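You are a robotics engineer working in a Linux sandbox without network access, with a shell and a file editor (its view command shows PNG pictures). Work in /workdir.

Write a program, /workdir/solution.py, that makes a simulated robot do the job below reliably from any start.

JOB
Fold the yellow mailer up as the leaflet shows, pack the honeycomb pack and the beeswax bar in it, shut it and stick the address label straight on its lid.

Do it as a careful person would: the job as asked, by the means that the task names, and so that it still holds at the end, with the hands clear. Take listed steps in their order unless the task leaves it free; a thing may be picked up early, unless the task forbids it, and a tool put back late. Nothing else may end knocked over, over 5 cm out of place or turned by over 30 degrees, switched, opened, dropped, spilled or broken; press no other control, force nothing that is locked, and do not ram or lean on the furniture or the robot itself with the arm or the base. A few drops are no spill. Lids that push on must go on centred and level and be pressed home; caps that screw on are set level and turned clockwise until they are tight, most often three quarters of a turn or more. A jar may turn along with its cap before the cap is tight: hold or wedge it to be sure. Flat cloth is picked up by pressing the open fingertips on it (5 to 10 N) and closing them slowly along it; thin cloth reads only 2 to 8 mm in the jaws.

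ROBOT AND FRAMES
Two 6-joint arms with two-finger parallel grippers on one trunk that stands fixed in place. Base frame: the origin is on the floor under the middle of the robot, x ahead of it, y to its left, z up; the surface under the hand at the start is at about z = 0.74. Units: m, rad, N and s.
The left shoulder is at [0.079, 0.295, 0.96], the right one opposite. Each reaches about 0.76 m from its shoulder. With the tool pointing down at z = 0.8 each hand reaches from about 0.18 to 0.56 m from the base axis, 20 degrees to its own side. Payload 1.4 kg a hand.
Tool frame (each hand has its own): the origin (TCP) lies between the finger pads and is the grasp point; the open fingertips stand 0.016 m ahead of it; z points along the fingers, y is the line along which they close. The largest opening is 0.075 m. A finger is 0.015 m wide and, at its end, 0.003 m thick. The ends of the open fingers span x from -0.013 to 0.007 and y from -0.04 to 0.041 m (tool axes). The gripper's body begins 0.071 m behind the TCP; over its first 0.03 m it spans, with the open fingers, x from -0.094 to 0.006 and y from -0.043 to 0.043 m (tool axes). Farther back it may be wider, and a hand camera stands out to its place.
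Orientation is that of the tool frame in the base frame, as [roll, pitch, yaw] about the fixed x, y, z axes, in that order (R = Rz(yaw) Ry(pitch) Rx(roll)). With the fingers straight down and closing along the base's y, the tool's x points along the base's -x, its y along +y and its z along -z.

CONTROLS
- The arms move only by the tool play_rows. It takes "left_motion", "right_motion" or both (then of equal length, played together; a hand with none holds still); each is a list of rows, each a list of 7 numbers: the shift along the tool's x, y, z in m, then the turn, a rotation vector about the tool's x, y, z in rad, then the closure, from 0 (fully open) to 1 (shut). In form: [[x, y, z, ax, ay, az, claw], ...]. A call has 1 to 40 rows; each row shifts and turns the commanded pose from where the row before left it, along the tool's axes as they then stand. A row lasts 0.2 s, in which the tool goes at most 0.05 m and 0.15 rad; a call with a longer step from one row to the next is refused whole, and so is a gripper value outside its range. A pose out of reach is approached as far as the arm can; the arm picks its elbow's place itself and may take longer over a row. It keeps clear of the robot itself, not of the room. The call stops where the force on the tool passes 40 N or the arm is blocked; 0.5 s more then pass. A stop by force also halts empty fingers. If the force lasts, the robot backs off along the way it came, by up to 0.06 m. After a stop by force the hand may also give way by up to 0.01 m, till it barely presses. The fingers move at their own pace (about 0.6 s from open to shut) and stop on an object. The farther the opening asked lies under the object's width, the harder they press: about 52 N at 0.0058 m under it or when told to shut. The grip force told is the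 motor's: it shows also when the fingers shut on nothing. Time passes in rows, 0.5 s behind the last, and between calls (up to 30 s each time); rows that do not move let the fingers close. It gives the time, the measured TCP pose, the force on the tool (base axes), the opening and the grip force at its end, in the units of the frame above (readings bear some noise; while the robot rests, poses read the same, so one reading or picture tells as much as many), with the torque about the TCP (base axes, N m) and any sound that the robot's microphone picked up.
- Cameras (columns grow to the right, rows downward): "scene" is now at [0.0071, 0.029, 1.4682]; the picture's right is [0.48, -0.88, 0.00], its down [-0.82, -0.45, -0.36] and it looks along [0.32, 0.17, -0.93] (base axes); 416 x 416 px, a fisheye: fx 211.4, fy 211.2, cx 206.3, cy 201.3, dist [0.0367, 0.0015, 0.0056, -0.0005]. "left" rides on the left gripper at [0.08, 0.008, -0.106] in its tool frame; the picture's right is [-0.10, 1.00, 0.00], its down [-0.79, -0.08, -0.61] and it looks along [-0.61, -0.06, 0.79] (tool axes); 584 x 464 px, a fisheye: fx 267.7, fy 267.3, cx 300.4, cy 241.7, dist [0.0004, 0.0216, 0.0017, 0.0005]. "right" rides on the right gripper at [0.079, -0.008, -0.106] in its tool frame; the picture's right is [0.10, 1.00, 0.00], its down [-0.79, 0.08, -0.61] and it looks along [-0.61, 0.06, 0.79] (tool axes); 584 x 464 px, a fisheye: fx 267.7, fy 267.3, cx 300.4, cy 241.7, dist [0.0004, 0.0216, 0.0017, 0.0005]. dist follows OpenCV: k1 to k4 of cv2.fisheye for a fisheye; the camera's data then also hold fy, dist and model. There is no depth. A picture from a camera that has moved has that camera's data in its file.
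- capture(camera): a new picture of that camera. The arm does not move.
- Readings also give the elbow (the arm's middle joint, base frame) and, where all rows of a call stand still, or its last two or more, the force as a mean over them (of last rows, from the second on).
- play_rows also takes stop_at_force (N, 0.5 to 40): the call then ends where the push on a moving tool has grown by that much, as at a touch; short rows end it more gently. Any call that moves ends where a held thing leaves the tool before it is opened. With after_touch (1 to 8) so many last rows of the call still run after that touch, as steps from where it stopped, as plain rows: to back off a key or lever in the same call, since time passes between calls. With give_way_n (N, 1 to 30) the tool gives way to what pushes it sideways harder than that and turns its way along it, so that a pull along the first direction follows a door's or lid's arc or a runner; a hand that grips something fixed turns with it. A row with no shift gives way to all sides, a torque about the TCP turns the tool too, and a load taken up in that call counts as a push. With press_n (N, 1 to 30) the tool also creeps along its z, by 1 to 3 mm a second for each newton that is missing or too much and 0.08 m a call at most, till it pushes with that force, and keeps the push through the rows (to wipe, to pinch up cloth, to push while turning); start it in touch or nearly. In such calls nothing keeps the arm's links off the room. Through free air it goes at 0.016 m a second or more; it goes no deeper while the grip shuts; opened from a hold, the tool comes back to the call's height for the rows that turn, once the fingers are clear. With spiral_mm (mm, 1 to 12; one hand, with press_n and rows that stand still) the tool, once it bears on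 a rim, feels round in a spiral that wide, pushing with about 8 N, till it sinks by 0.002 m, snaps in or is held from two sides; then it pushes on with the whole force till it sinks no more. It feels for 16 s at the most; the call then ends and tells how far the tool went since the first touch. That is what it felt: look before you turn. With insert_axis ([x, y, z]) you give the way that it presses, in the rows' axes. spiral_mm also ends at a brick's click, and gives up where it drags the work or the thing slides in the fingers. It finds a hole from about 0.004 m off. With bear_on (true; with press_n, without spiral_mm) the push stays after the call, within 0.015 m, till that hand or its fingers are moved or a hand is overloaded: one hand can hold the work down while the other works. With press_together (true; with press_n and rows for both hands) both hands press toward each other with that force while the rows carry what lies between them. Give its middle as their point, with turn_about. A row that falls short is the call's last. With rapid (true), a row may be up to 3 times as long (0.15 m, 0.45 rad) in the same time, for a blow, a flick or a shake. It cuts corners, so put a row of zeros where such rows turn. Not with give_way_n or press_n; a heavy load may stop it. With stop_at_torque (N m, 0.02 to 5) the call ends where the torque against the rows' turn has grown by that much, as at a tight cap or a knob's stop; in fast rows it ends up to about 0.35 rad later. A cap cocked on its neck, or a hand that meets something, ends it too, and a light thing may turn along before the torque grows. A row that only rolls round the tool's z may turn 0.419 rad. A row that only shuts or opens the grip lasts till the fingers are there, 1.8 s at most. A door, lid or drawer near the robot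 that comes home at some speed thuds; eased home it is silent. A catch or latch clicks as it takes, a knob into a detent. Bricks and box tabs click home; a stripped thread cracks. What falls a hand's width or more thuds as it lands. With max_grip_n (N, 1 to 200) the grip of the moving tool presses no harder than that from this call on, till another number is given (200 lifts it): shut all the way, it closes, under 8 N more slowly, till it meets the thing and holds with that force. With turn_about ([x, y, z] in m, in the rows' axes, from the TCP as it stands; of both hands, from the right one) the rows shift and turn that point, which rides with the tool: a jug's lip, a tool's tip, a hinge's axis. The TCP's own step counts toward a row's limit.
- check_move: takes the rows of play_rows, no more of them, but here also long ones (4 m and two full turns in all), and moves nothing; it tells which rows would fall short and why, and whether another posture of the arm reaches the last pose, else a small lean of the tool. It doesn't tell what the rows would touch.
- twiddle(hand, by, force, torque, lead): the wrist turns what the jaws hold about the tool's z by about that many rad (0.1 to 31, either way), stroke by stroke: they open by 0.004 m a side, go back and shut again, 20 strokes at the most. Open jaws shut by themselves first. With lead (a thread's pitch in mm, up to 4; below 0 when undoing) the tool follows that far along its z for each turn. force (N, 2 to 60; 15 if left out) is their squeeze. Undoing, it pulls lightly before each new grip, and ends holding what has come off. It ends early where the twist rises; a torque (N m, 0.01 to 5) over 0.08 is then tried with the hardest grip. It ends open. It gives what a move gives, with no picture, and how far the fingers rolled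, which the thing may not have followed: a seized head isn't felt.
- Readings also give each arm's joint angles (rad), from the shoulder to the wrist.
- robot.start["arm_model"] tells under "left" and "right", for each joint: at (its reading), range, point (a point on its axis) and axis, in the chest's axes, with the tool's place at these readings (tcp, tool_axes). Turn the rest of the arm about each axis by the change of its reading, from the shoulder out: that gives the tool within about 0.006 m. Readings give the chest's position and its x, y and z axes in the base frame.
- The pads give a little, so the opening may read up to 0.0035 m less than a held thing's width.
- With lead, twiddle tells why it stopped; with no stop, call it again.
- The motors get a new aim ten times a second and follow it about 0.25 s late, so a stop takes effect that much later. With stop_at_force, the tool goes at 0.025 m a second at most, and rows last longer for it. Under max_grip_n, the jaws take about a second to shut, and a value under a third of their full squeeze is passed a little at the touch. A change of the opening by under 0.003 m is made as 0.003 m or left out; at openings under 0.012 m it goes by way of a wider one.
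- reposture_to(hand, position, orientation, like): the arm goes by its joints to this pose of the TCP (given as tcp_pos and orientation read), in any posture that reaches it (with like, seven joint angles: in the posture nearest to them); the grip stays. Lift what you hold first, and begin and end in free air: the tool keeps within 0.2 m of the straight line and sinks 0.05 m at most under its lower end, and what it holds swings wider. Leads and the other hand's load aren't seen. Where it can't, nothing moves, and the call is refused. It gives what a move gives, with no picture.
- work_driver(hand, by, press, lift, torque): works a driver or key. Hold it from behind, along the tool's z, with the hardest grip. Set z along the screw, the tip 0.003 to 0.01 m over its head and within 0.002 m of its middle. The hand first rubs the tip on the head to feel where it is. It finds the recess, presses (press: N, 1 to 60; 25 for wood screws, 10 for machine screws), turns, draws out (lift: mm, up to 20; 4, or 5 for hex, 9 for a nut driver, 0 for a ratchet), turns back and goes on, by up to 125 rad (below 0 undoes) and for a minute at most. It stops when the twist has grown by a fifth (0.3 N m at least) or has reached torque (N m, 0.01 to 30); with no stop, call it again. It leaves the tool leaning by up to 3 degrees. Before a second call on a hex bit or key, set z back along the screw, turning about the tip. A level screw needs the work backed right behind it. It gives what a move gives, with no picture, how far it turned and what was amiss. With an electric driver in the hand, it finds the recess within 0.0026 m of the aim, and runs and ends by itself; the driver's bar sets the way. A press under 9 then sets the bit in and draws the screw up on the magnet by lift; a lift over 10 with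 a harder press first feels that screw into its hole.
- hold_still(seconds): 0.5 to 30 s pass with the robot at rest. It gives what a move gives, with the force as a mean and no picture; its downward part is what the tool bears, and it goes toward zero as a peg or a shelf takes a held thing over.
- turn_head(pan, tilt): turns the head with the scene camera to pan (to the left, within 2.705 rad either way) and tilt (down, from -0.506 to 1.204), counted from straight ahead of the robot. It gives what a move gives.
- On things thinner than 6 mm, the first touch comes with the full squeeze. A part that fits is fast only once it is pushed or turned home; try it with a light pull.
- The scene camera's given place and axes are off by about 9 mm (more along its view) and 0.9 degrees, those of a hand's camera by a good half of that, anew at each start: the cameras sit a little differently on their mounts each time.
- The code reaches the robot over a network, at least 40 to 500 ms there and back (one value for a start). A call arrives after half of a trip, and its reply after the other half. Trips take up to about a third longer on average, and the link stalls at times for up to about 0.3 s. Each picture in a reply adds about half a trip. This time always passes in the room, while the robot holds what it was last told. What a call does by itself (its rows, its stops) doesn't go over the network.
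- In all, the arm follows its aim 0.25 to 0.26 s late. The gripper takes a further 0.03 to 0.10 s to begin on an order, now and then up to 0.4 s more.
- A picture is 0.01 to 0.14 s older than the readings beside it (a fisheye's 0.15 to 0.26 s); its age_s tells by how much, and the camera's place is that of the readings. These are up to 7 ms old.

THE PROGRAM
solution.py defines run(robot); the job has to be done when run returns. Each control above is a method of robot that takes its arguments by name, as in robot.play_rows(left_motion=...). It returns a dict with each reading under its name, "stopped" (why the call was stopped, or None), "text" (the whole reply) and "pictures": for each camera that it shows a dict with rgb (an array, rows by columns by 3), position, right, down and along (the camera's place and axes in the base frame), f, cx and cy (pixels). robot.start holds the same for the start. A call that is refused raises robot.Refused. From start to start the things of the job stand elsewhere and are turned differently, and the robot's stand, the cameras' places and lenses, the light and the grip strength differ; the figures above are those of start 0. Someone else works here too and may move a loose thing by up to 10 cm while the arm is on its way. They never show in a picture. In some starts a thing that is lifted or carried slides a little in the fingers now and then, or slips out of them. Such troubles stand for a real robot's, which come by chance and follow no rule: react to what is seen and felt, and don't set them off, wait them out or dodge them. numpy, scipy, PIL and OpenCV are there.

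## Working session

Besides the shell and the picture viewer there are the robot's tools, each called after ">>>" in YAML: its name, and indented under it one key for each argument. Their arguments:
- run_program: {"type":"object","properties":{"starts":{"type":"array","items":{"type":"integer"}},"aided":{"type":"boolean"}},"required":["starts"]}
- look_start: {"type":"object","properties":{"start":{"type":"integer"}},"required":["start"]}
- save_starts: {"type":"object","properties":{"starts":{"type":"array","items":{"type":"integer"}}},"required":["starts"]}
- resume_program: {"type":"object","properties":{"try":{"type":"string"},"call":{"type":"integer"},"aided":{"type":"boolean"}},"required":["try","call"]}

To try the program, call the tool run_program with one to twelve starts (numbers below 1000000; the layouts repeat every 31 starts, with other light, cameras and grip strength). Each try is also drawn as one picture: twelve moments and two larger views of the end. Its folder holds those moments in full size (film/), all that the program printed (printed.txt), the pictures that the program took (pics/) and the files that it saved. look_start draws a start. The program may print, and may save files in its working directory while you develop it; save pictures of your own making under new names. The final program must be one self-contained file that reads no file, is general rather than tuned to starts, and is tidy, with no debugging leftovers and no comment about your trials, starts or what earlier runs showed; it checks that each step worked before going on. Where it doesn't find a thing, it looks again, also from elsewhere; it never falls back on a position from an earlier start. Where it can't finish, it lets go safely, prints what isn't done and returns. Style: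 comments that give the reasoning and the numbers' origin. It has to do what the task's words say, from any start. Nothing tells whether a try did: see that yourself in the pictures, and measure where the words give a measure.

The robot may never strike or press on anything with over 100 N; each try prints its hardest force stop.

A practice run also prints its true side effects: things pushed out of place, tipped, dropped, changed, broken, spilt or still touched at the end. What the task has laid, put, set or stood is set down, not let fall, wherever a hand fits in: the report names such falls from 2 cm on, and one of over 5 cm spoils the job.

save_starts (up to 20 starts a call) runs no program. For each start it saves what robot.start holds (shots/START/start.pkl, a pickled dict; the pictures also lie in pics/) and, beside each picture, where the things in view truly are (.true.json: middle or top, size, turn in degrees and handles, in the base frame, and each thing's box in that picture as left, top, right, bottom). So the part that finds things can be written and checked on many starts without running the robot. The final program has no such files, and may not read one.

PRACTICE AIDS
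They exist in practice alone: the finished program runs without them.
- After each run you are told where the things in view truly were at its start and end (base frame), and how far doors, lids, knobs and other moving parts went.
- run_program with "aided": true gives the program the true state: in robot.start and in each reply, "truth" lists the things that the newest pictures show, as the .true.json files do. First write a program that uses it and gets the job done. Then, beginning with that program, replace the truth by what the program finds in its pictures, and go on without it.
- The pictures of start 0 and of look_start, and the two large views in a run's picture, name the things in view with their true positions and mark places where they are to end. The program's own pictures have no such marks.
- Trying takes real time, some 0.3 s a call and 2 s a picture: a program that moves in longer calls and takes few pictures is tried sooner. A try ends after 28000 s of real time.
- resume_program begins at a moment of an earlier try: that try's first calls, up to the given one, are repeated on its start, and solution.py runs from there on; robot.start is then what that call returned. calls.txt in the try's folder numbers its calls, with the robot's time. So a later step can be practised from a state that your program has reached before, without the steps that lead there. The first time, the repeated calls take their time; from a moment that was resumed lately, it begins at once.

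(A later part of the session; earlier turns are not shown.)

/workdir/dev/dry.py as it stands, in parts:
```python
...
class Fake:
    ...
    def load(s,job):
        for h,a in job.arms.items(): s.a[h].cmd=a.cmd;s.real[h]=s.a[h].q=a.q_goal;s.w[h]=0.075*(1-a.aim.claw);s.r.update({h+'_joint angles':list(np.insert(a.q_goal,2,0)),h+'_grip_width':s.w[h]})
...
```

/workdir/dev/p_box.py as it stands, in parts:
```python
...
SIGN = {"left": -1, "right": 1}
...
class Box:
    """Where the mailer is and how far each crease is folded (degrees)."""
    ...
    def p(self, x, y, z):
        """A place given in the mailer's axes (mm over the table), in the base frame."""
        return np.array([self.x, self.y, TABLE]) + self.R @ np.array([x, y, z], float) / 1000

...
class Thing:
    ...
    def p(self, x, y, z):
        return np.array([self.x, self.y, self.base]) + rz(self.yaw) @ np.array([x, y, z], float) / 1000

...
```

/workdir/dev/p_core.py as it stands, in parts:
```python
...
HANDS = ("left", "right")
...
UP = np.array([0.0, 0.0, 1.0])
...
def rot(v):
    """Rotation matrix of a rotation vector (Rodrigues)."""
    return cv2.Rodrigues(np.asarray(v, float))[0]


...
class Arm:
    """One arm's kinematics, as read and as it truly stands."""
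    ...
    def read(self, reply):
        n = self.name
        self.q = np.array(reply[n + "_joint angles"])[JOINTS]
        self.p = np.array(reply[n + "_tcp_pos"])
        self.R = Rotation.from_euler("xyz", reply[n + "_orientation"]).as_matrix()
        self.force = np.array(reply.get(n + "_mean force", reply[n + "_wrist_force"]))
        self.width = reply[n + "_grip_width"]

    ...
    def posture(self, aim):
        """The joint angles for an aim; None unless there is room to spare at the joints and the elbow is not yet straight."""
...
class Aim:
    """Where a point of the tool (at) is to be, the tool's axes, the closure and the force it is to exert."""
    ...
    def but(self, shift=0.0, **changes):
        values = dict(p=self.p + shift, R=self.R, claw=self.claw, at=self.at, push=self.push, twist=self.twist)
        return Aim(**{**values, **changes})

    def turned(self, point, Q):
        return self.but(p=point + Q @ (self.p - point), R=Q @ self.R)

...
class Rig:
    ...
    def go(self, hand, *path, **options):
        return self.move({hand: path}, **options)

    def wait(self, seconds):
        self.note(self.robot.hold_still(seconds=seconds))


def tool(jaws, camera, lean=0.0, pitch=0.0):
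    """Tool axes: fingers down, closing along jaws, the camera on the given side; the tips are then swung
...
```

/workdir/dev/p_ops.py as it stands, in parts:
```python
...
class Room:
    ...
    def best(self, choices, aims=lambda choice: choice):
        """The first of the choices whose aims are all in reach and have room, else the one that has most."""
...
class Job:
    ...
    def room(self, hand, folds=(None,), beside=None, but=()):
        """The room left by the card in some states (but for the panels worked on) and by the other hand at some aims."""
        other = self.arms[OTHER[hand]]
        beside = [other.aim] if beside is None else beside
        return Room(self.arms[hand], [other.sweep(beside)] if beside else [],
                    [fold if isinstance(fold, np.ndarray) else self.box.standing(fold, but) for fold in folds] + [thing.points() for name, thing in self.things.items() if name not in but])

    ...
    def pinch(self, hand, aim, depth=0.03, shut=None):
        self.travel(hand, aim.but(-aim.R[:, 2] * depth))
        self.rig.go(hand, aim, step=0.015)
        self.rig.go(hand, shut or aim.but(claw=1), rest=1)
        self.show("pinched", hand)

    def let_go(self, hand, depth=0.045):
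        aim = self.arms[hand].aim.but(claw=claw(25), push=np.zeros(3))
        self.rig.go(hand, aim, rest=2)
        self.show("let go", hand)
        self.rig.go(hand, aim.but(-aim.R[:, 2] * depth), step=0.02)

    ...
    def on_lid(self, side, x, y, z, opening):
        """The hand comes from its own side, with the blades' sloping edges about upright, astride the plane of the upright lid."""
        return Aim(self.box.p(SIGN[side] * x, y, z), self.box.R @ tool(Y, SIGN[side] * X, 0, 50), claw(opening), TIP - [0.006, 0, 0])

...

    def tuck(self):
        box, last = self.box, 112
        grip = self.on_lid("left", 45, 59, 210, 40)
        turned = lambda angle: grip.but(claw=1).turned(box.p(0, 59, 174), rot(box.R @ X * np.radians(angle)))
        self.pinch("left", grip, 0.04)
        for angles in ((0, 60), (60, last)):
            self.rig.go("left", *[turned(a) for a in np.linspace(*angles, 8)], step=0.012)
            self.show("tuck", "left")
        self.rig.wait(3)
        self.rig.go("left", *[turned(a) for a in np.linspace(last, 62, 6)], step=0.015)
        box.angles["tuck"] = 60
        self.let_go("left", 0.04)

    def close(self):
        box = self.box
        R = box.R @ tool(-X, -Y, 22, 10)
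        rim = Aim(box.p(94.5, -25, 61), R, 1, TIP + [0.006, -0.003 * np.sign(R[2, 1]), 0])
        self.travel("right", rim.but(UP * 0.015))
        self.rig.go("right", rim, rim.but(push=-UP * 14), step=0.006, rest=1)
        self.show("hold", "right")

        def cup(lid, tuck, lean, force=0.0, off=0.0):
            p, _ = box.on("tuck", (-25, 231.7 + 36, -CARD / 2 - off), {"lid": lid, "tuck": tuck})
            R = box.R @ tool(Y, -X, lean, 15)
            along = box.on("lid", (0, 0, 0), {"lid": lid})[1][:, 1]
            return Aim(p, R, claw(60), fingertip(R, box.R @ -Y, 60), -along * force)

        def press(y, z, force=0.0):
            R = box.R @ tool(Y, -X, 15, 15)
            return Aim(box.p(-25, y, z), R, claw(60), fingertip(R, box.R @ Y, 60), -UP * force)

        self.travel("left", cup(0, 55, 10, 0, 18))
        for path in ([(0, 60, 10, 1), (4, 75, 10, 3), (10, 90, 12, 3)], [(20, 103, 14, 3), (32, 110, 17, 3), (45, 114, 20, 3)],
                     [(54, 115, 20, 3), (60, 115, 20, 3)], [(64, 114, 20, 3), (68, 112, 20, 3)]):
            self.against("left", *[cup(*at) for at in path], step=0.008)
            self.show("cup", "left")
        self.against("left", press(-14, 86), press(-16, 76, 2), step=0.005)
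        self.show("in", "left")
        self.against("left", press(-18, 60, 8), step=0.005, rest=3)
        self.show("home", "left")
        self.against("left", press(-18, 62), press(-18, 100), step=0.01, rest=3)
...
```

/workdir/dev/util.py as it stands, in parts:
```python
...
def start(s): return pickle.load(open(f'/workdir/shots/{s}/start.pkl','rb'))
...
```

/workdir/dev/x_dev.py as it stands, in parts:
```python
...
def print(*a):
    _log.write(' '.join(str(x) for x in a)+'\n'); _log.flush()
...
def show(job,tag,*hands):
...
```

```bash
cd /workdir/dev; cat x_dev.py; echo ------; cat e.py; echo ------; cat mk.py; echo -----; cat dry.py; echo -----; cat view.py; cat last.sh lg.sh
```

```text
import pickle, os, base64
np.set_printoptions(precision=1, suppress=True, linewidth=170)
_log=open('log.txt','w')
def print(*a):
    _log.write(' '.join(str(x) for x in a)+'\n'); _log.flush()
CAL23= {'left': [-0.00859, -0.00335, 0.0029, -0.00616, -0.035, -0.03432, 0.01141, -0.00484, 0.00382, -0.00326, -0.00169, -0.0, -0.01266, -0.0008, 0.00595, 0.0024, -0.00246, 0.00248], 'right': [0.00056, 0.00233, 0.00771, 0.01328, -0.00236, -0.02443, -0.01015, -0.00852, 0.00025, 0.00671, 0.00073, 0.00116, -0.00323, -0.00493, -0.00214, 0.00082, -0.00023, -0.00127]}
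def pname(n):
    n=n[14:]
    return {'front wall':'front','back wall':'back','tuck flap':'tuck'}.get(n) or n.replace('lid wing','wing').replace('wall top','top').replace(' wall','')
def short(n): return n if ' ' not in n else n[0].upper()+''.join(w[0] for w in n.split()[1:])
class Dev:
    keys=set(); first=0; true=None; shown={}; rec=[]; calls=0; job=None; extra=''
def read_truth(reply):
    T=reply.get('truth')
    if not T: return
    if Dev.true is None: Dev.true=Box(0,0,0)
    B=Dev.true; P=[];Q=[]
    for t in T:
        if t['name']=='yellow mailer': B.x,B.y=t['centre'][:2]; B.yaw=t['yaw']; B.tilt=t['tilt']; P.append((0,0)); Q.append(t['centre'][:2])
        elif 'now' in t: B.angles[pname(t['name'])]=t['now']
    fr=B.frames()
    for t in T:
        if 'now' in t:
            n=pname(t['name']); R,o=fr[n]; a=PANELS[n][1]
            if n in('front','back','lid','tuck') or n.split()[1] in('outer','top','inner'): P.append((R@[*a,0]+o)[:2]/1000); Q.append(t['pivot'][:2])
    if len(P)>=4:
        P=np.array(P)@[1,1j];Q=np.array(Q)@[1,1j]; r=np.sum((Q-Q.mean())*np.conj(P-P.mean())); r/=abs(r); o=Q.mean()-r*P.mean()
        B.x,B.y,B.yaw=o.real,o.imag,np.degrees(np.angle(r))
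def snap(job,q,w):
    b=Dev.true or job.box
    if b: Dev.rec.append(dict(q=q,w=w,box=(b.x,b.y,b.yaw,dict(b.angles)),tag=job.tag))
class Spy:
    def __init__(s,r): s.r=r; s.start=r.start; s.Refused=r.Refused
    def __getattr__(s,n):
        def f(**k):
            o=getattr(s.r,n)(**k); Dev.calls+=1; read_truth(o)
            for l in o['text'].split('\n'):
                if any(w in l for w in('sound','heard','click','thud','slip','left the')): print('  >>',l[:200])
            if Dev.job and n!='capture':
                for q,w in o.get('trace',[({h:np.array(o[h+'_joint angles'])[JOINTS] for h in HANDS},{h:o[h+'_grip_width'] for h in HANDS})]): snap(Dev.job,q,w)
            return o
        return f
def show(job,tag,*hands):
    B=Dev.true
    if B is None: return
    o=[f'{len(Dev.rec)-1} {tag}']; M=job.box
    for h in hands:
        a=job.arms[h]; o.append(f"{h[0]}:{M.local(a.where())} lag{M.R.T@(a.where()-a.aim.p)*1000} F{M.R.T@a.force}"+(f" w{a.width*1000:.1f} g{job.rig.reply[h+'_finger_force']:.0f}" if job.rig.reply[h+'_finger_force']>1 else ''))
    d=M.local(B.p(0,0,0)); dy=(B.yaw-M.yaw+180)%360-180
    if np.hypot(*d[:2])>1.5 or abs(dy)>0.7: o.append(f'M({d[0]:.0f},{d[1]:.0f},{dy:.0f})')
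    if getattr(B,'tilt',0): o.append(f'tilt{B.tilt}')
    for n,v in B.angles.items():
        if abs(v-Dev.shown.get(n,0))>=1.5: o.append(f'{short(n)}={v:.0f}'); Dev.shown[n]=v
    print(*o)
Job.show=show
def true_locate(job):
    job.rig.robot.capture(camera='scene')
    if Dev.true:
        if job.box: job.show('located')
        job.box=Box(Dev.true.x,Dev.true.y,Dev.true.yaw,Dev.true.angles)
def save_state(job,name):
    st=dict(calls=Dev.calls,true=Dev.true and vars(Dev.true),box=job.box and vars(job.box),shown=Dev.shown,
            things={k:vars(v) for k,v in job.things.items()},more={k:v for k,v in vars(job).items() if k not in('rig','arms','box','eyes','things')},eyes={k:v for k,v in vars(job.eyes).items() if k not in('rig','job')} if hasattr(job,'eyes') else None,
            arms={h:{k:(vars(v) if k=='aim' else v) for k,v in vars(a).items()} for h,a in job.arms.items()})
    pickle.dump(st,open(f'state_{name}.pkl','wb'))
def mk(cls,d):
    o=cls.__new__(cls); vars(o).update(d); return o
EXPECT=dict(rbe=['right back ear'],lbe=['left back ear'],lfe=['left front ear'],rfe=['right front ear'],front=['front'],lr=['left inner'],rr=['right inner'],rw=['right wing'],lw=['left wing'])
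def run(robot):
    t0=time.time(); robot=Spy(robot); st=STATE and pickle.loads(base64.b64decode(STATE))
    if st and 'arm_model' not in robot.start: robot.start['arm_model']=MODEL; robot.start.setdefault('chest position',[0,0,0.96])
    job=Job(robot); Dev.job=job
    if st:
        Dev.first=Dev.calls=st['calls']; Dev.true=st['true'] and mk(Box,st['true']); job.box=st['box'] and mk(Box,st['box']); Dev.shown=st['shown']; vars(job).update(st['more']); job.things={k:mk(Thing,v) for k,v in st.get('things',{}).items()}
        if st.get('eyes'): vars(job.eyes).update(st['eyes'])
        for h,d in st['arms'].items(): vars(job.arms[h]).update(d); job.arms[h].aim=mk(Aim,d['aim'])
        if getattr(robot.r,'dry',0)==1: robot.r.load(job); Dev.true=None
    try:
        for name,f in stages(job):
            if name not in RUN: continue
            save_state(job,name); job.tag=name; print('==',name,job.rig.reply['time'],Dev.calls,round(time.time()-t0)); f()
            if Dev.true and name in EXPECT:
                bad=[(k,Dev.true.angles[k]) for k in EXPECT[name] if Dev.true.angles[k]<70]
                if bad: print('FAILED',bad); break
        save_state(job,'end')
    finally:
        pickle.dump(dict(rec=Dev.rec,err={h:a.err for h,a in job.arms.items()}),open('rec.pkl','wb'))
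------
def stages(job):
    def things():
        for n,(x,y,yaw,*size) in dict(feeder=(0.421,-0.353,-125,120,118,76),label=(0.385,-0.329,-125,50,80,76),bar=(0.333,0.31,158,75,32,20),pack=(0.346,0.441,-119,84,57,27)).items():
            if not isinstance(job.things.get(n),Thing): job.things[n]=Thing(x,y,yaw,size)
    things()
    def init():
        for h in HANDS: job.arms[h].err=np.array(CAL23[h]); job.rig.anchor(h)
        job.rig.robot.turn_head(pan=0,tilt=1.2)
        job.box=Box(0.359,-0.012,-89.3)
        things()
        job.park()
    def L(f,*a): return lambda:(true_locate(job),f(*a))
    def turn(x,y,yaw):
        while True:
            b=job.box; m0=b.p(0,40,0); m1=Box(x,y,yaw).p(0,40,0); P=[]; n=np.ceil(abs(yaw-b.yaw)/50+1e-6)
            for t in np.linspace(0,1/n,7)[1:]:
                a=b.yaw+(yaw-b.yaw)*t; c=m0+(m1-m0)*t-rz(a)@[0,0.04,0]; P.append((c[0],c[1],a))
            job.drag(P); true_locate(job)
            if n==1: break
        job.park()
    def shift():
        job.pinch_wall('left'); job.let_go('right'); job.park('right'); job.carry('left',0.39,0.07,-90); job.bear_down('left')
    return [('init',init),('drag',L(turn,0.395,0.01,-90)),('rbe',L(job.back_ear,'right')),('cf',L(job.crack_front)),('front',L(job.front)),('lfe',L(job.front_ear,'left')),('lbe',L(job.back_ear,'left')),
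      ('lc',L(job.crack_side,'left')),('swap',L(job.park,'right')),('rfe',L(job.front_ear,'right')),('rc',L(job.crack_side,'right')),
      ('raise',L(job.raise_back)),('lr',L(job.roll,'left')),('shift',L(shift)),('rr',L(job.roll,'right')),('go',L(lambda:(job.let_go('left'),job.park()))),('pack',L(job.pack)),
      ('rw',L(job.wing,'right')),('lw',L(job.wing,'left')),('tuck',L(job.tuck)),('close',L(job.close)),('look',L(job.show,'end'))]
------
"""mk.py FROM TO [RUN [STATE]] : build dev solution running stages FROM..TO, resuming from RUN's state"""
import sys,re,glob,base64,pickle,os
os.chdir('/workdir/dev')
src=''.join(open(f).read() for f in('p_core.py','p_box.py','p_see.py','p_ops.py','x_dev.py','e.py') if os.path.exists(f))
names=re.findall(r"\('(\w+)',",src[src.rindex('return [('):])
run=names[names.index(sys.argv[1]):names.index(sys.argv[2])+1]
state=None;model=None
if len(sys.argv)>3:
    d=glob.glob(f'/workdir/runs/{int(sys.argv[3]):03d}_*')[0];b=open(f'{d}/state_{sys.argv[4] if len(sys.argv)>4 else sys.argv[1]}.pkl','rb').read();state=base64.b64encode(b).decode()
    print('resume',os.path.basename(d),'call',pickle.loads(b)['calls']);model=pickle.load(open('/workdir/shots/23/start.pkl','rb'))['arm_model']
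open('../solution.py','w').write(src+f'\nRUN={run}\nSTATE={state!r}\nMODEL={model!r}\n')
-----
"""kinematic stand-in for the robot: checks reach, row limits and clearances"""
import sys,os,pickle,importlib.util,numpy as np
from scipy.spatial.transform import Rotation as Rot
os.makedirs('/tmp/dry',exist_ok=True);os.chdir('/tmp/dry')
def loadsol(path='/workdir/solution.py'):
    sp=importlib.util.spec_from_file_location('sol',path);m=importlib.util.module_from_spec(sp);sp.loader.exec_module(m);return m
class Fake:
    dry=1
    class Refused(Exception): pass
    def __init__(s,S,start):
        s.S=S;s.start=start;s.r=dict(start,text='');s.t=0;s.n=0
        s.a={h:S.Arm(h,start) for h in('left','right')};s.w={h:0.075 for h in s.a};s.real={h:a.q for h,a in s.a.items()}
        row=S.Arm.row;s.plan={h:[] for h in s.a}
        def spy(a,aim):
            o=row(a,aim);s.plan[a.name].append((o,a.q_goal,aim));return o
        S.Arm.row=spy
    def load(s,job):
        for h,a in job.arms.items(): s.a[h].cmd=a.cmd;s.real[h]=s.a[h].q=a.q_goal;s.w[h]=0.075*(1-a.aim.claw);s.r.update({h+'_joint angles':list(np.insert(a.q_goal,2,0)),h+'_grip_width':s.w[h]})
    def play_rows(s,left_motion=None,right_motion=None,**k):
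        s.n+=1;M={h:r for h,r in(('left',left_motion),('right',right_motion)) if r};n=len(left_motion or right_motion);assert n<=40;tr=[]
        for i in range(n):
            for h,rows in M.items():
                r=np.array(rows[i]);assert np.linalg.norm(r[:3])<=0.05 and np.linalg.norm(r[3:6])<=0.15 and 0<=r[6]<=1,r
                a=s.a[h];p,R=a.cmd;p=p+R@r[:3];R=R@s.S.rot(r[3:6]);a.cmd=(p,R);s.w[h]=0.075*(1-r[6])
                for o,q,aim in s.plan[h]:
                    if o is rows[i]: s.real[h]=q;a.last=aim
            tr.append((dict(s.real),dict(s.w)))
        for h in M:
            a=s.a[h];q=list(s.real[h]);p,R=a.chain(s.real[h])[:2];q.insert(2,0);z=a.last.p[2]
            s.r.update({h+'_tcp_pos':list(p),h+'_orientation':list(Rot.from_matrix(R).as_euler('xyz')),h+'_joint angles':q,h+'_grip_width':s.w[h],h+'_wrist_force':list(np.array([0,0,max(0,(0.7425-z)*3000)])-a.last.push)})
            s.plan[h]=s.plan[h][-200:]
        s.t+=0.2*n+0.8;s.r.update(stopped=None,time=s.t);return dict(s.r,trace=tr[::-2][::-1])
    def reposture_to(s,**k): return dict(s.r)
    def hold_still(s,seconds): s.t+=seconds;return dict(s.r)
    def turn_head(s,**k): return dict(s.r)
    def capture(s,camera): return dict(s.r)
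if __name__=='__main__':
    S=loadsol();f=Fake(S,pickle.load(open(f'/workdir/shots/{sys.argv[1]}/start.pkl','rb')))
    S.run(f);print('time',round(f.t),'calls',f.n)
    os.system('grep "reach" log.txt | head -12; python3 /workdir/dev/view.py /tmp/dry')
-----
"""offline: clearance check and drawing of recorded states (list of dict(q={h:q},w={h:w},box=(x,y,yaw,angles),tag))"""
import sys,pickle,numpy as np,cv2
from scipy.spatial import cKDTree,ConvexHull
G={}
exec(open('/workdir/dev/p_core.py').read()+open('/workdir/dev/p_box.py').read(),G)
def bx(x,y,z): return np.array([[a,b,c] for a in x for b in y for c in z],float)
def cyl(a,b,r):
    a=np.array(a,float);b=np.array(b,float);d=(b-a)/np.linalg.norm(b-a);u=np.cross(d,[.3,.5,.8]);u/=np.linalg.norm(u);v=np.cross(d,u)
    c=np.array([r*(np.cos(t)*u+np.sin(t)*v) for t in np.arange(8)*np.pi/4]);return np.r_[a+c,b+c]
F1=np.array([[6,0,16],[6,3,16],[-6,0,16],[-6,3,16],[6,0,-55],[6,22,-55],[-60,0,-35],[-60,24,-35],[-60,0,-55],[-60,28,-55]],float)
F2=np.array([[6,0,-55],[6,22,-55],[-60,0,-35],[-60,24,-35],[-100,0,-45],[-100,28,-45],[-100,0,-71],[-100,28,-71],[6,0,-71],[6,22,-71]],float)
def cloud(V,d):
    H=ConvexHull(V);o=[]
    for s in H.simplices:
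        a,b,c=V[s];n=int(max(np.linalg.norm(b-a),np.linalg.norm(c-a),np.linalg.norm(c-b))/d)+1
        o+=[a+(b-a)*i/n+(c-a)*j/n for i in range(n+1) for j in range(n+1-i)]
    o=np.array(o);return o[np.unique(np.round(o/(d*.7)),axis=0,return_index=True)[1]]
FIX=lambda s:[bx((-94,6),(-43,43),(-101,-71)),cyl((-44,0,-101),(-44,0,-200),33),cyl((-10,0,-100),(80,8*s,-122),9),bx((68,98),(8*s-15,8*s+15),(-136,-104))]
FC=np.r_[cloud(F1,4),F1,cloud(F2,7)];XC={s:np.vstack([cloud(V,8) for V in FIX(s)]) for s in(1,-1)}
def hand(arm,q,w,cl=False):
    p,R,ax,pt=arm.true_chain(q);s=1 if arm.name=='left' else -1;T=lambda V:p*1000+V@R.T;pt=pt*1000
    fg=lambda V:[T((V+[0,w*500,0])*[1,k,1]) for k in(1,-1)]
    links=[cyl(pt[3]-ax[3]*38,pt[3]+ax[3]*38,33),cyl(pt[4]-ax[4]*70,pt[4]+ax[4]*20,30),cyl(pt[3],pt[2]+(pt[3]-pt[2])*.05+[0,0,40],30),cyl(pt[1],pt[2],32)]
    if cl:
        L=[a+(b-a)*t for V in links[:3] for a,b in zip(V[:8],V[8:]) for t in np.linspace(0,1,10)]
        return np.vstack(fg(FC)+[T(XC[s]),L])
    return fg(F1)+fg(F2)+[T(V) for V in FIX(s)]+links
def panels(box):
    fr=box.frames();o={}
    for n,(_,_,_,P) in G['PANELS'].items():
        R,t=fr[n];o[n]=(box.R@R,box.p(*t)*1000,np.array(P,float))
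    return o
def clear(arms,st):
    C={h:hand(arms[h],st['q'][h],st['w'][h],True) for h in arms};o={}
    o['hh']=cKDTree(C['left']).query(C['right'],distance_upper_bound=60)[0].min()
    box=G['Box'](*st['box'])
    for h,c in C.items():
        p,R=arms[h].true_chain(st['q'][h])[:2];far=((c-p*1000)@R)[:,2]<-8;k=h[0]
        o[k+'.table']=c[far,2].min()-740
        o[k+'.plat']=np.linalg.norm(np.maximum(np.abs(c-[0,0,880])-[140,400,20],0),axis=1).min()
        for n,(Rp,t,P) in panels(box).items():
            u=(c-t)@Rp;m=np.abs(u[:,2])<12
            if not m.any() or abs(Rp[2,2])>.999 and t[2]<743: continue
            u=u[m];E=np.roll(P,-1,0)-P;N=np.c_[E[:,1],-E[:,0]]/np.linalg.norm(E,axis=1)[:,None]
            d=np.maximum(((u[:,None,:2]-P)*N).sum(2).max(1),0);o[k+'.'+n]=np.hypot(d,np.maximum(np.abs(u[:,2])-1.3,0)).min()
        for n,(x,y,yaw,sx,sy,sz) in st.get('obs',{}).items():
            u=(c-[x*1000,y*1000,740])@G['rz'](yaw);o[k+'.'+n]=np.linalg.norm(np.maximum(np.abs(u)-[sx/2,sy/2,sz],0),axis=1).min()
    return o
def draw(arms,st,az,el,size=(380,330),sc=0.85,at=(0,20,70)):
    box=G['Box'](*st['box']);c=box.p(*at)*1000;a,e=np.radians([az,el])
    v=np.array([np.cos(a)*np.cos(e),np.sin(a)*np.cos(e),-np.sin(e)]);r=np.array([np.sin(a),-np.cos(a),0]);u=np.cross(r,v)
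    W,Hh=size;im=np.full((Hh,W,3),(150,120,90),np.uint8);Z=np.full((Hh,W),1e9)
    def tri(T,col):
        P=np.c_[W/2+(T-c)@r*sc,Hh/2-(T-c)@u*sc];z=(T-c)@v;n=np.cross(T[1]-T[0],T[2]-T[0]);n/=np.linalg.norm(n)+1e-9
        x0,y0=np.maximum(P.min(0).astype(int),0);x1,y1=np.minimum(P.max(0).astype(int)+2,(W,Hh))
        if x1<=x0 or y1<=y0: return
        m=np.zeros((y1-y0,x1-x0),np.uint8);cv2.fillConvexPoly(m,np.round((P-[x0,y0])*16).astype(np.int32),1,shift=4)
        k=np.linalg.lstsq(np.c_[P,np.ones(3)],z,rcond=None)[0];Y,X=np.mgrid[y0:y1,x0:x1];zz=np.clip(k[0]*X+k[1]*Y+k[2],z.min(),z.max())
        m=(m>0)&(zz<Z[y0:y1,x0:x1]);Z[y0:y1,x0:x1][m]=zz[m];im[y0:y1,x0:x1][m]=np.array(col)*(.5+.5*abs(n@[.35,.45,.82]))
    def hull(V,col):
        for s in ConvexHull(V).simplices: tri(V[s],col)
    for i,(n,(Rp,t,P)) in enumerate(panels(box).items()):
        hull(np.vstack([np.c_[P,np.full(len(P),z)] for z in(-1.3,1.3)])@Rp.T+t,(40+37*i%90,190+23*i%60,250))
    for h in arms:
        for V in hand(arms[h],st['q'][h],st['w'][h])[:-2]: hull(V,(110,110,230) if h=='left' else(130,220,130))
    cv2.putText(im,st.get('tag',''),(3,14),0,0.45,(255,255,255));return im
def getarms(err=None,start=23):
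    s=pickle.load(open(f'/workdir/shots/{start}/start.pkl','rb'));A={h:G['Arm'](h,s) for h in('left','right')}
    for h in err or {}: A[h].err=np.array(err[h])
    return A
def sheet(arms,sts,views=((20,25),),cols=4,path='/workdir/v.png',**k):
    ims=[draw(arms,s,*v,**k) for s in sts for v in views];ims+=[ims[0]*0]*(-len(ims)%cols)
    cv2.imwrite(path,np.vstack([np.hstack(ims[i:i+cols]) for i in range(0,len(ims),cols)]))
def report(arms,R,lim=8):
    tags={}
    for i,s in enumerate(R):
        T=tags.setdefault(s['tag'],{})
        for k,v in clear(arms,s).items():
            if v<(25 if k=='hh' or 'plat' in k else lim) and v<T.get(k,(1e9,))[0]: T[k]=(v,i)
    for t,T in tags.items(): print(t,':',', '.join(f'{k} {v:.0f}@{i}' for k,(v,i) in T.items()))
if __name__=='__main__':
    D=pickle.load(open(sys.argv[1]+'/rec.pkl','rb'));R=D['rec'];A=getarms(D['err'])
    if len(sys.argv)==2: report(A,R)
    else:
        views=eval(sys.argv[2]);sel=[]
        for a in sys.argv[3:]:
            if a.lstrip('-').isdigit(): sel.append(dict(R[int(a)],tag=a+' '+R[int(a)]['tag']))
            else: sel+=[dict(s,tag=f"{i} {s['tag']}") for i,s in enumerate(R) if s['tag'].startswith(a)]
        sheet(A,sel[::max(1,-(-len(sel)*len(views)//12))],views)
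ls -d /workdir/runs/*|sort -V|tail -${1:-1}
# compact log of the newest run
cat $(/workdir/dev/last.sh)/log.txt | grep -v "^pitch\|^hold\|touch\| let \|located$" | sed -E 's/([0-9])\.[0-9]? /\1 /g; s/([0-9])\.[0-9]?\]/\1]/g; s/\[ +/[/g; s/ +/ /g; s/ \]/]/g; s/ w0 g3[0-9]//g' | cut -c1-${1:-170}
```

```bash
cd /workdir/dev; cat > /tmp/t1.py <<'E'
import pickle,numpy as np
G={};exec(''.join(open('/workdir/dev/'+f).read() for f in('p_core.py','p_box.py','p_ops.py')),G);globals().update(G)
s=pickle.load(open('/workdir/shots/23/start.pkl','rb'));A={h:Arm(h,s) for h in HANDS}
print(np.degrees(A['left'].range).round())
for bx,by,yaw in [(0.39,0.07,-90),(0.39,0.0,-90),(0.44,0.0,-90),(0.48,0,-90),(0.44,0.07,-90),(0.39,0.0,-70),(0.39,0.0,-110),(0.39,0.0,-50),(0.39,0.0,-130)]:
  box=Box(bx,by,yaw)
  for h in HANDS:
    o=[]
    for pitch in (30,45,60,70,80,90):
      for cam in (1,-1):
        R=box.R@tool(Y,SIGN[h]*X*cam,0,-pitch*cam)
        g=Aim(box.p(SIGN[h]*55,59,205),R,1)
        if (R[:,2]@box.R@X)*SIGN[h]>0: print('bad')
        ok=[a for a in range(0,131,10) if A[h].posture(g.turned(box.p(0,59,174),rot(box.R@X*np.radians(a)))) is not None]
        o.append(f"{pitch}{'+-'[cam<0]}:{ok[0]}-{ok[-1]}" if ok else '')
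    print(bx,by,yaw,h[0],*o)
E
python3 /tmp/t1.py; grep -n "def tool" -A8 p_core.py | tail -3
```

```text
[[-148.  173.]
 [ -88.  118.]
 [   2.  175.]
 [ -88.   88.]
 [   2.  178.]
 [-118.  118.]]
bad
bad
bad
bad
bad
bad
bad
bad
bad
bad
bad
bad
0.39 0.07 -90 l 30+:30-80  45+:60-60         
bad
bad
bad
bad
bad
bad
bad
bad
bad
bad
bad
bad
0.39 0.07 -90 r            
bad
bad
bad
bad
bad
bad
bad
bad
bad
bad
bad
bad
0.39 0.0 -90 l 30+:40-80           
bad
bad
bad
bad
bad
bad
bad
bad
bad
bad
bad
bad
0.39 0.0 -90 r 30+:40-80           
bad
bad
bad
bad
bad
bad
bad
bad
bad
bad
bad
bad
0.44 0.0 -90 l 30+:50-80 30-:90-90          
bad
bad
bad
bad
bad
bad
bad
bad
bad
bad
bad
bad
0.44 0.0 -90 r 30+:50-80 30-:90-90          
bad
bad
bad
bad
bad
bad
bad
bad
bad
bad
bad
bad
0.48 0 -90 l 30+:60-90 30-:90-90          
bad
bad
bad
bad
bad
bad
bad
bad
bad
bad
bad
bad
0.48 0 -90 r 30+:60-90 30-:90-90          
bad
bad
bad
bad
bad
bad
bad
bad
bad
bad
bad
bad
0.44 0.07 -90 l 30+:30-90  45+:50-80         
bad
bad
bad
bad
bad
bad
bad
bad
bad
bad
bad
bad
0.44 0.07 -90 r            
bad
bad
bad
bad
bad
bad
bad
bad
bad
bad
bad
bad
0.39 0.0 -70 l            
bad
bad
bad
bad
bad
bad
bad
bad
bad
bad
bad
bad
0.39 0.0 -70 r 30+:20-90 30-:70-80 45+:40-80         
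bad
bad
bad
bad
bad
bad
bad
bad
bad
bad
bad
bad
0.39 0.0 -110 l 30+:20-90 30-:70-80 45+:40-80         
bad
bad
bad
bad
bad
bad
bad
bad
bad
bad
bad
bad
0.39 0.0 -110 r            
bad
bad
bad
bad
bad
bad
bad
bad
bad
bad
bad
bad
0.39 0.0 -50 l            
bad
bad
bad
bad
bad
bad
bad
bad
bad
bad
bad
bad
0.39 0.0 -50 r 30+:20-80 30-:10-80 45+:30-90 45-:20-80 60+:40-90 60-:70-80 70+:60-70     
bad
bad
bad
bad
bad
bad
bad
bad
bad
bad
bad
bad
0.39 0.0 -130 l 30+:20-80 30-:10-80 45+:20-90 45-:20-80 60+:30-90 60-:70-80 70+:50-70     
bad
bad
bad
bad
bad
bad
bad
bad
bad
bad
bad
bad
0.39 0.0 -130 r            
296-    return rot(cross(-UP, unit(jaws)) * np.radians(lean)) @ rot(cross(UP, x) * np.radians(pitch)) @ R
297-
298-
```

```bash
cd /workdir/dev; sed -i 's/-pitch\*cam/pitch*cam/' /tmp/t1.py; python3 /tmp/t1.py | uniq | cut -c1-200
```

```text
[[-148.  173.]
 [ -88.  118.]
 [   2.  175.]
 [ -88.   88.]
 [   2.  178.]
 [-118.  118.]]
0.39 0.07 -90 l 30+:0-70 30-:0-70 45+:0-70 45-:0-80 60+:0-70 60-:0-80 70+:0-70 70-:0-80 80+:0-80 80-:0-90  
0.39 0.07 -90 r 30+:0-80 30-:50-80 45+:0-80 45-:40-80 60+:0-80 60-:40-80 70+:0-80 70-:50-80 80+:0-70 80-:60-90 90+:0-70 90-:70-130
0.39 0.0 -90 l 30+:0-80 30-:0-80 45+:0-70 45-:0-80 60+:0-70 60-:0-80 70+:0-70 70-:10-80 80+:0-70 80-:50-90 90+:0-60 90-:70-130
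0.39 0.0 -90 r 30+:0-80 30-:0-80 45+:0-70 45-:0-80 60+:0-70 60-:0-80 70+:0-70 70-:10-80 80+:0-70 80-:50-90 90+:0-60 90-:70-130
0.44 0.0 -90 l 30+:10-80 30-:0-80 45+:0-80 45-:0-80 60+:0-80 60-:0-80 70+:0-80 70-:0-90 80+:0-80 80-:40-100 90+:0-90 90-:70-130
0.44 0.0 -90 r 30+:10-80 30-:0-80 45+:0-80 45-:0-80 60+:0-80 60-:0-80 70+:0-80 70-:0-90 80+:0-80 80-:40-100 90+:0-90 90-:70-130
0.48 0 -90 l 30+:10-80 30-:10-80 45+:10-80 45-:0-80 60+:0-80 60-:0-90 70+:0-80 70-:0-100 80+:0-90 80-:40-110 90+:0-90 90-:70-130
0.48 0 -90 r 30+:10-80 30-:10-80 45+:10-80 45-:0-80 60+:0-80 60-:0-90 70+:0-80 70-:0-100 80+:0-90 80-:40-110 90+:0-90 90-:70-130
0.44 0.07 -90 l 30+:0-80 30-:0-80 45+:0-80 45-:0-80 60+:0-80 60-:0-80 70+:0-80 70-:0-90 80+:0-80 80-:0-90  
0.44 0.07 -90 r 30+:10-80 30-:40-80 45+:0-80 45-:30-80 60+:0-80 60-:40-90 70+:0-80 70-:50-90 80+:0-80 80-:60-110 90+:0-90 90-:70-130
0.39 0.0 -70 l 30+:0-80 30-:70-70 45+:0-80 45-:60-70 60+:0-70 60-:60-70 70+:0-70 70-:60-60 80+:0-60  90+:0-30 
0.39 0.0 -70 r 30+:10-80 30-:0-80 45+:10-80 45-:0-80 60+:10-80 60-:0-90 70+:10-80 70-:10-90  80-:30-40  
0.39 0.0 -110 l 30+:10-80 30-:0-80 45+:10-80 45-:0-80 60+:10-80 60-:0-90 70+:10-80 70-:10-90  80-:30-40  
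0.39 0.0 -110 r 30+:0-80 30-:70-70 45+:0-80 45-:60-70 60+:0-70 60-:60-70 70+:0-70 70-:60-60 80+:0-60  90+:0-30 
0.39 0.0 -50 l 30+:0-80  45+:0-80  60+:0-70  70+:0-70  80+:0-50  90+:0-20 
0.39 0.0 -50 r 30+:20-80 30-:20-90 45+:60-80 45-:30-90  60-:50-70      
0.39 0.0 -130 l 30+:20-80 30-:20-90 45+:60-80 45-:30-90  60-:50-70      
0.39 0.0 -130 r 30+:0-80  45+:0-80  60+:0-70  70+:0-70  80+:0-50  90+:0-20 
```

```bash
cd /workdir/dev; python3 - <<'E'
s=open('p_ops.py').read()
a=s.index("    def tuck(self):");b=s.index("    def close(self):")
s=s[:a]+'''    def tuck(self):
        box = self.box
        grip = self.on_lid("left", 45, 59, 205, 40)
        turned = lambda angle: grip.but(claw=1).turned(box.p(0, 59, 174), rot(box.R @ X * np.radians(angle)))
        last = self.room("left", but=["tuck"]).best(range(86, 59, -2), lambda a: [turned(a)])
        print("tuck to", last)
        self.pinch("left", grip, 0.04)
        self.rig.go("left", *[turned(a) for a in np.linspace(0, last, 10)], step=0.012)
        self.show("tuck", "left")
        self.rig.wait(4)
        box.angles["tuck"] = 0.63 * (last - 13)
        self.rig.go("left", *[turned(a) for a in np.linspace(last, box.angles["tuck"], 5)], step=0.015)
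        self.let_go("left", 0.04)

'''+s[b:]
s=s.replace("R = box.R @ tool(-X, -Y, 22, 10)","R = box.R @ tool(-X, -Y, 30, 10)").replace("rim.but(push=-UP * 14)","rim.but(push=-UP * 10)")
s=s.replace('''cup(0, 55, 10, 0, 18))
        for path in ([(0, 60, 10, 1), (4, 75, 10, 3), (10, 90, 12, 3)],''','''cup(0, 38, 10, 0, 14))
        for path in ([(0, 42, 10, 1), (3, 52, 10, 3), (4, 62, 10, 4)], [(6, 75, 10, 4), (10, 90, 12, 4)],''')
open('p_ops.py','w').write(s)
E
python3 mk.py rr look 38; python3 dry.py 23; grep "hold\|tight\|grip\|tuck to" /tmp/dry/log.txt
```

```text
resume 038_start23 call 146
rr : l.left front ear 0@0, l.left outer 0@0, l.left top 0@0, l.left inner 0@0, r.right inner 0@10, r.right wing 7@48, r.lid 7@47, r.right front ear 0@30, hh 24@27, r.right back ear 0@36, r.tuck 6@54
go : l.left outer 6@58, l.left top 7@58, l.left inner 7@55, r.tuck 6@55
pack : l.right top 7@92, l.right inner 6@92, l.left top 7@122, l.left inner 6@122
rw : l.lid 0@140, l.tuck 0@140, l.left wing 2@140, r.right wing 0@152, r.lid 3@162, r.tuck 3@162
lw : r.right wing 2@181, r.lid 0@181, r.tuck 0@181, l.left wing 0@187, l.lid 3@197, l.tuck 3@197
tuck : l.tuck 0@215
close : r.right outer 3@245, r.right top 0@245, r.right inner 3@245, r.right front ear 7@245, l.tuck 0@254, l.lid 0@259, l.front 7@268, r.lid 6@281, r.right wing 6@281
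time 184 calls 81
tight left pack 0.79
grip [ 0.6 -0.2 -0.8] [ 0.6  0.  -0.8]
tight left pack 0.75
grip [ 0.3  0.6 -0.8] [ 0.6  0.  -0.8]
tuck to 78
```

```bash
cd /workdir/dev; python3 view.py /tmp/dry "((90,5),)" 220 252 255 257 259 261 263 265 267 269 271 274
```

```text
(no output)
```

View /workdir/v.png

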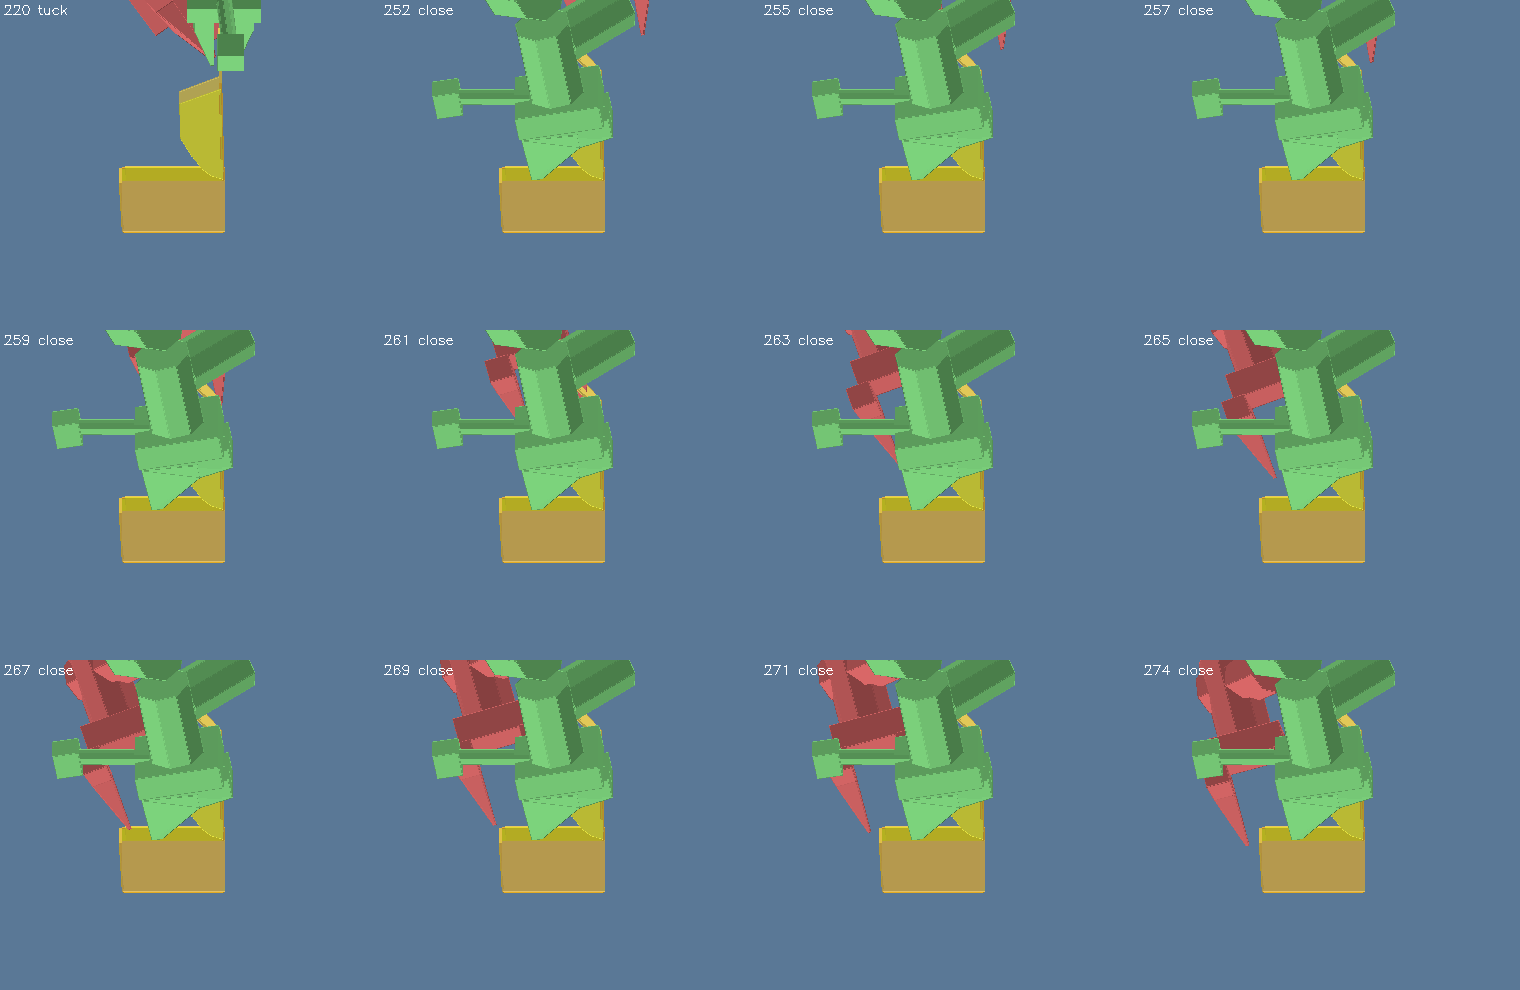

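>>> resume_program:
  try: "038_start23"
  call: 146
  aided: true

```text
start 23: the program ran to its end; ended at 527 s after 93 calls; force stops 0; side effects: hp mailer flap is still touched; picture: runs/039_start23/film.png
truly, at the start (base frame, m): yellow mailer middle [0.359, -0.012, 0.741], turned -89.0 degrees; honeycomb pack middle [0.346, 0.441, 0.753], turned -119.0 degrees; yellow mailer inside top [0.363, -0.011, 0.743], turned -89.0 degrees; beeswax bar middle [0.333, 0.31, 0.75], turned 158.0 degrees; address label middle [0.385, -0.329, 0.815], turned -125.0 degrees; yellow mailer right outer wall middle [0.36, -0.139, 0.741], turned to -0.0 degrees (shut 90.0, open 0.0); yellow mailer right front ear middle [0.274, -0.133, 0.741], turned to -0.0 degrees (shut 90.0, open 0.0); yellow mailer right wall top middle [0.361, -0.171, 0.741], turned to 0.0 degrees (shut 90.0, open 0.0); yellow mailer front wall middle [0.271, -0.012, 0.741], turned to 0.0 degrees (shut 90.0, open 0.0); yellow mailer right inner wall middle [0.361, -0.203, 0.741], turned to 0.0 degrees (shut 90.0, open 0.0); yellow mailer right back ear middle [0.447, -0.132, 0.741], turned to 0.0 degrees (shut 90.0, open 0.0); yellow mailer back wall middle [0.447, -0.011, 0.741], turned to -0.0 degrees (shut 90.0, open 0.0); yellow mailer left inner wall middle [0.357, 0.18, 0.741], turned to 0.0 degrees (shut 90.0, open 0.0); yellow mailer left front ear middle [0.271, 0.109, 0.741], turned to -0.0 degrees (shut 90.0, open 0.0); yellow mailer left outer wall middle [0.358, 0.116, 0.741], turned to -0.0 degrees (shut 90.0, open 0.0); yellow mailer right lid wing middle [0.536, -0.118, 0.741], turned to 0.0 degrees (shut 90.0, open 0.0)
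truly, at the end (base frame, m): yellow mailer middle [0.377, 0.147, 0.741], turned -48.0 degrees; honeycomb pack middle [0.358, 0.172, 0.756], turned -137.0 degrees; yellow mailer inside top [0.38, 0.15, 0.743], turned -48.0 degrees; beeswax bar middle [0.409, 0.117, 0.753], turned -137.0 degrees; address label middle [0.385, -0.329, 0.815], turned -125.0 degrees; yellow mailer lid middle [0.413, 0.18, 0.856], turned to 9.6 degrees (shut 90.0, open 0.0); yellow mailer left lid wing middle [0.336, 0.233, 0.854], turned to 80.1 degrees (shut 90.0, open 0.0); yellow mailer tuck flap middle [0.388, 0.158, 0.921], turned to 59.7 degrees (shut 90.0, open 0.0); yellow mailer left wall top middle [0.313, 0.218, 0.8], turned to 90.0 degrees (shut 90.0, open 0.0); yellow mailer back wall middle [0.42, 0.187, 0.771], turned to 90.3 degrees (shut 90.0, open 0.0); yellow mailer left back ear middle [0.337, 0.24, 0.769], turned to 89.5 degrees (shut 90.0, open 0.0); yellow mailer left inner wall middle [0.315, 0.215, 0.771], turned to 89.3 degrees (shut 90.0, open 0.0); yellow mailer left outer wall middle [0.31, 0.22, 0.771], turned to 89.5 degrees (shut 90.0, open 0.0); yellow mailer left front ear middle [0.288, 0.195, 0.769], turned to 89.5 degrees (shut 90.0, open 0.0); yellow mailer right lid wing middle [0.46, 0.099, 0.854], turned to 77.3 degrees (shut 90.0, open 0.0); yellow mailer front wall middle [0.333, 0.107, 0.77], turned to 89.5 degrees (shut 90.0, open 0.0)
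truly, parts that move: yellow mailer right outer wall turns from 90 (shut) to 0 (open) degrees: -0 at the start, -0 to 90.5 on the way, 89.6 at the end; yellow mailer right front ear turns from 90 (shut) to 0 (open) degrees: -0 at the start, -0 to 90.7 on the way, 89.5 at the end; yellow mailer right wall top turns from 90 (shut) to 0 (open) degrees: 0 at the start, 0 to 99.2 on the way, 94.3 at the end; yellow mailer front wall turns from 90 (shut) to 0 (open) degrees: 0 at the start, 0 to 89.5 on the way, 89.5 at the end; yellow mailer right inner wall turns from 90 (shut) to 0 (open) degrees: 0 at the start, 0 to 108.2 on the way, 85.7 at the end; yellow mailer right back ear turns from 90 (shut) to 0 (open) degrees: 0 at the start, 0 to 92.6 on the way, 89.5 at the end; yellow mailer back wall turns from 90 (shut) to 0 (open) degrees: -0 at the start, -0 to 91.3 on the way, 90.3 at the end; yellow mailer left inner wall turns from 90 (shut) to 0 (open) degrees: 0 at the start, 0 to 111.1 on the way, 89.3 at the end
```

```bash
cd /workdir/dev; ./lg.sh 200
```

```text
== rr 327 146 0
1 beside r:[226 -15 6] lag[-0 -1 -0] F[1 -1 2]
2 (178, 47) r:[182 -10 44] lag[4 3 -2] F[2 0 -2] Ro=2 Rt=38 Ri=22
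3 (78, 78) r:[75 -14 80] lag[-2 -0 2] F[4 -2 3] Ro=90 Ri=16
4 (73, 15) r:[72 -10 19] lag[-0 4 4] F[-0 -0 6] w25 g2 Rt=99 Ri=59
5 shut r:[95 -8 15] lag[0 5 5] F[1 -3 12] w8 g50 Rbe=90 Rt=72 Ri=108
6 eased r:[95 -8 15] lag[0 6 5] F[2 -2 9] w9 g9 Rt=78 Ri=103
 >> heard: click, click
7 wiped r:[96 -2 5] lag[2 11 1] F[1 -6 12] w9 g8 Rt=82 Ri=99
9 open r:[81 -12 5] lag[-0 1 -1] F[-1 2 -2]
12 pressed r:[93 -18 57] lag[1 -4 -3] F[0 -0 18] Rt=90 Ri=89
13 off r:[92 -14 72] lag[0 -0 -2] F[-2 1 -1]
== go 359 161 46
== pack 368 166 54
grip [0 -0 -0] [0 -0 -0]
20 taken l:[-244 -69 6] lag[0 0 -0] F[-0 0 0] w29 g21
22 over l:[40 -9 81] lag[-1 -1 -0] F[-3 -3 1] w29 g21
24 down l:[41 -8 10] lag[-0 0 0] F[-1 -0 1] w29 g22
grip [0 0 -0] [0 -0 -0]
29 taken l:[-361 -53 6] lag[0 0 -0] F[0 0 1] w56 g24
31 over l:[-30 -9 79] lag[-0 -1 -2] F[-2 -1 0] w56 g25
33 down l:[-30 -9 9] lag[-0 -1 0] F[-0 1 1] w56 g24
== rw 411 185 88
38 pinched l:[-55 58 159] lag[-0 -0 -0] F[-0 2 1] w2 g50 M(-1,1,-1)
41 wing r:[112 64 133] lag[-0 -4 -2] F[1 6 -1] l:[-54 62 161] lag[0 3 1] F[-2 3 -0] w2 g50 M(-1,6,-1) Rw=44
42 wing r:[79 50 137] lag[-2 -0 1] F[3 -2 -1] l:[-53 60 160] lag[1 1 0] F[-2 2 -0] w2 g50 M(-0,5,-1) Rw=101
43 wing r:[51 61 138] lag[-0 6 2] F[2 0 1] l:[-54 55 159] lag[0 -3 -0] F[-0 1 -0] w2 g50 Rw=160
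44 wing r:[39 53 135] lag[1 0 -0] F[3 3 4] l:[-55 58 160] lag[-0 -0 0] F[-3 2 0] w2 g50 M(-1,2,-1) Rw=167
45 held r:[39 53 135] lag[1 0 -0] F[1 3 2] M(-1,2,-1)
46 wing r:[140 44 133] lag[0 0 -2] F[-0 2 -1] l:[-55 60 159] lag[-0 1 -0] F[-1 0 0] w2 g50 M(-1,4,-1) Rw=76
== lw 443 199 128
48 located M(-1,4,-1)
51 pinched r:[54 58 159] lag[-0 -0 -0] F[-0 0 1] w2 g50 M(0,-2,1)
54 wing l:[-113 66 134] lag[-0 -1 -1] F[-4 5 -0] r:[54 61 159] lag[-0 2 -0] F[2 -2 0] w2 g50 M(-0,2,0) Lw=35
55 wing l:[-81 53 135] lag[0 1 -1] F[-2 5 -1] r:[53 58 160] lag[-1 -0 0] F[3 -3 0] w2 g50 Lw=96
56 wing l:[-52 62 137] lag[-0 6 1] F[-1 0 1] w35 g1 r:[53 56 159] lag[-1 -2 -0] F[2 -1 -0] w2 g50 Lw=164
57 wing l:[-40 53 134] lag[-2 -0 -1] F[-2 4 0] r:[55 58 159] lag[0 -0 -0] F[0 1 2] w2 g50 Lw=167
58 held l:[-40 53 134] lag[-2 -0 -1] F[-2 -0 -0]
59 wing l:[-139 44 137] lag[0 0 1] F[1 -5 0] r:[55 59 159] lag[0 0 -0] F[0 0 0] w2 g51 M(1,2,-1) Lw=76
== tuck 471 213 165
61 located M(1,2,-1)
tuck to 78
64 pinched l:[-44 59 205] lag[0 0 0] F[-0 -2 -0] w2 g50
65 tuck l:[-43 28 179] lag[1 -0 -0] F[1 -0 2] w2 g50 M(3,15,-0) lid=7 tuck=70
== close 491 222 189
69 located M(2,13,1)
71 hold r:[96 -27 58] lag[1 -2 -3] F[-0 1 12] front=90
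73 cup l:[-25 20 186] lag[-0 2 -2] F[2 4 4] lid=9 tuck=45
74 cup l:[-26 -1 166] lag[-1 -4 -0] F[1 1 8] lid=20 tuck=72
75 cup l:[-23 -22 109] lag[1 13 2] F[1 4 1] lid=18 tuck=56 Rt=92
76 cup l:[-20 -22 89] lag[4 22 8] F[-0 0 3] lid=23 tuck=58
77 cup l:[-18 -21 77] lag[6 27 11] F[-0 1 5] w60 g2 lid=25 tuck=69
78 in l:[-23 17 97] lag[1 33 21] F[-3 4 10] w60 g4 M(-3,-11,6) tuck=72 Lw=79
79 home l:[-24 16 83] lag[0 34 23] F[-6 -0 23] w61 g5 M(-3,-12,6) lid=28 tuck=87 Lt=89 Rt=95 Ri=86
80 shut l:[-28 -8 104] lag[-3 9 4] F[-0 2 -0] w61 g12 M(-6,-40,19) lid=23 tuck=64
 >> stopped in row 6 (left hand): the held thing left the tool; the commanded pose is now the measured one
stopped: stopped in row 6 (left hand): the held thing left the tool; the commanded pose is now the measured one []
84 parked M(-81,-34,43) lid=10 tuck=60 Li=89
== look 526 238 230
84 located M(-81,-34,43)
84 end
```

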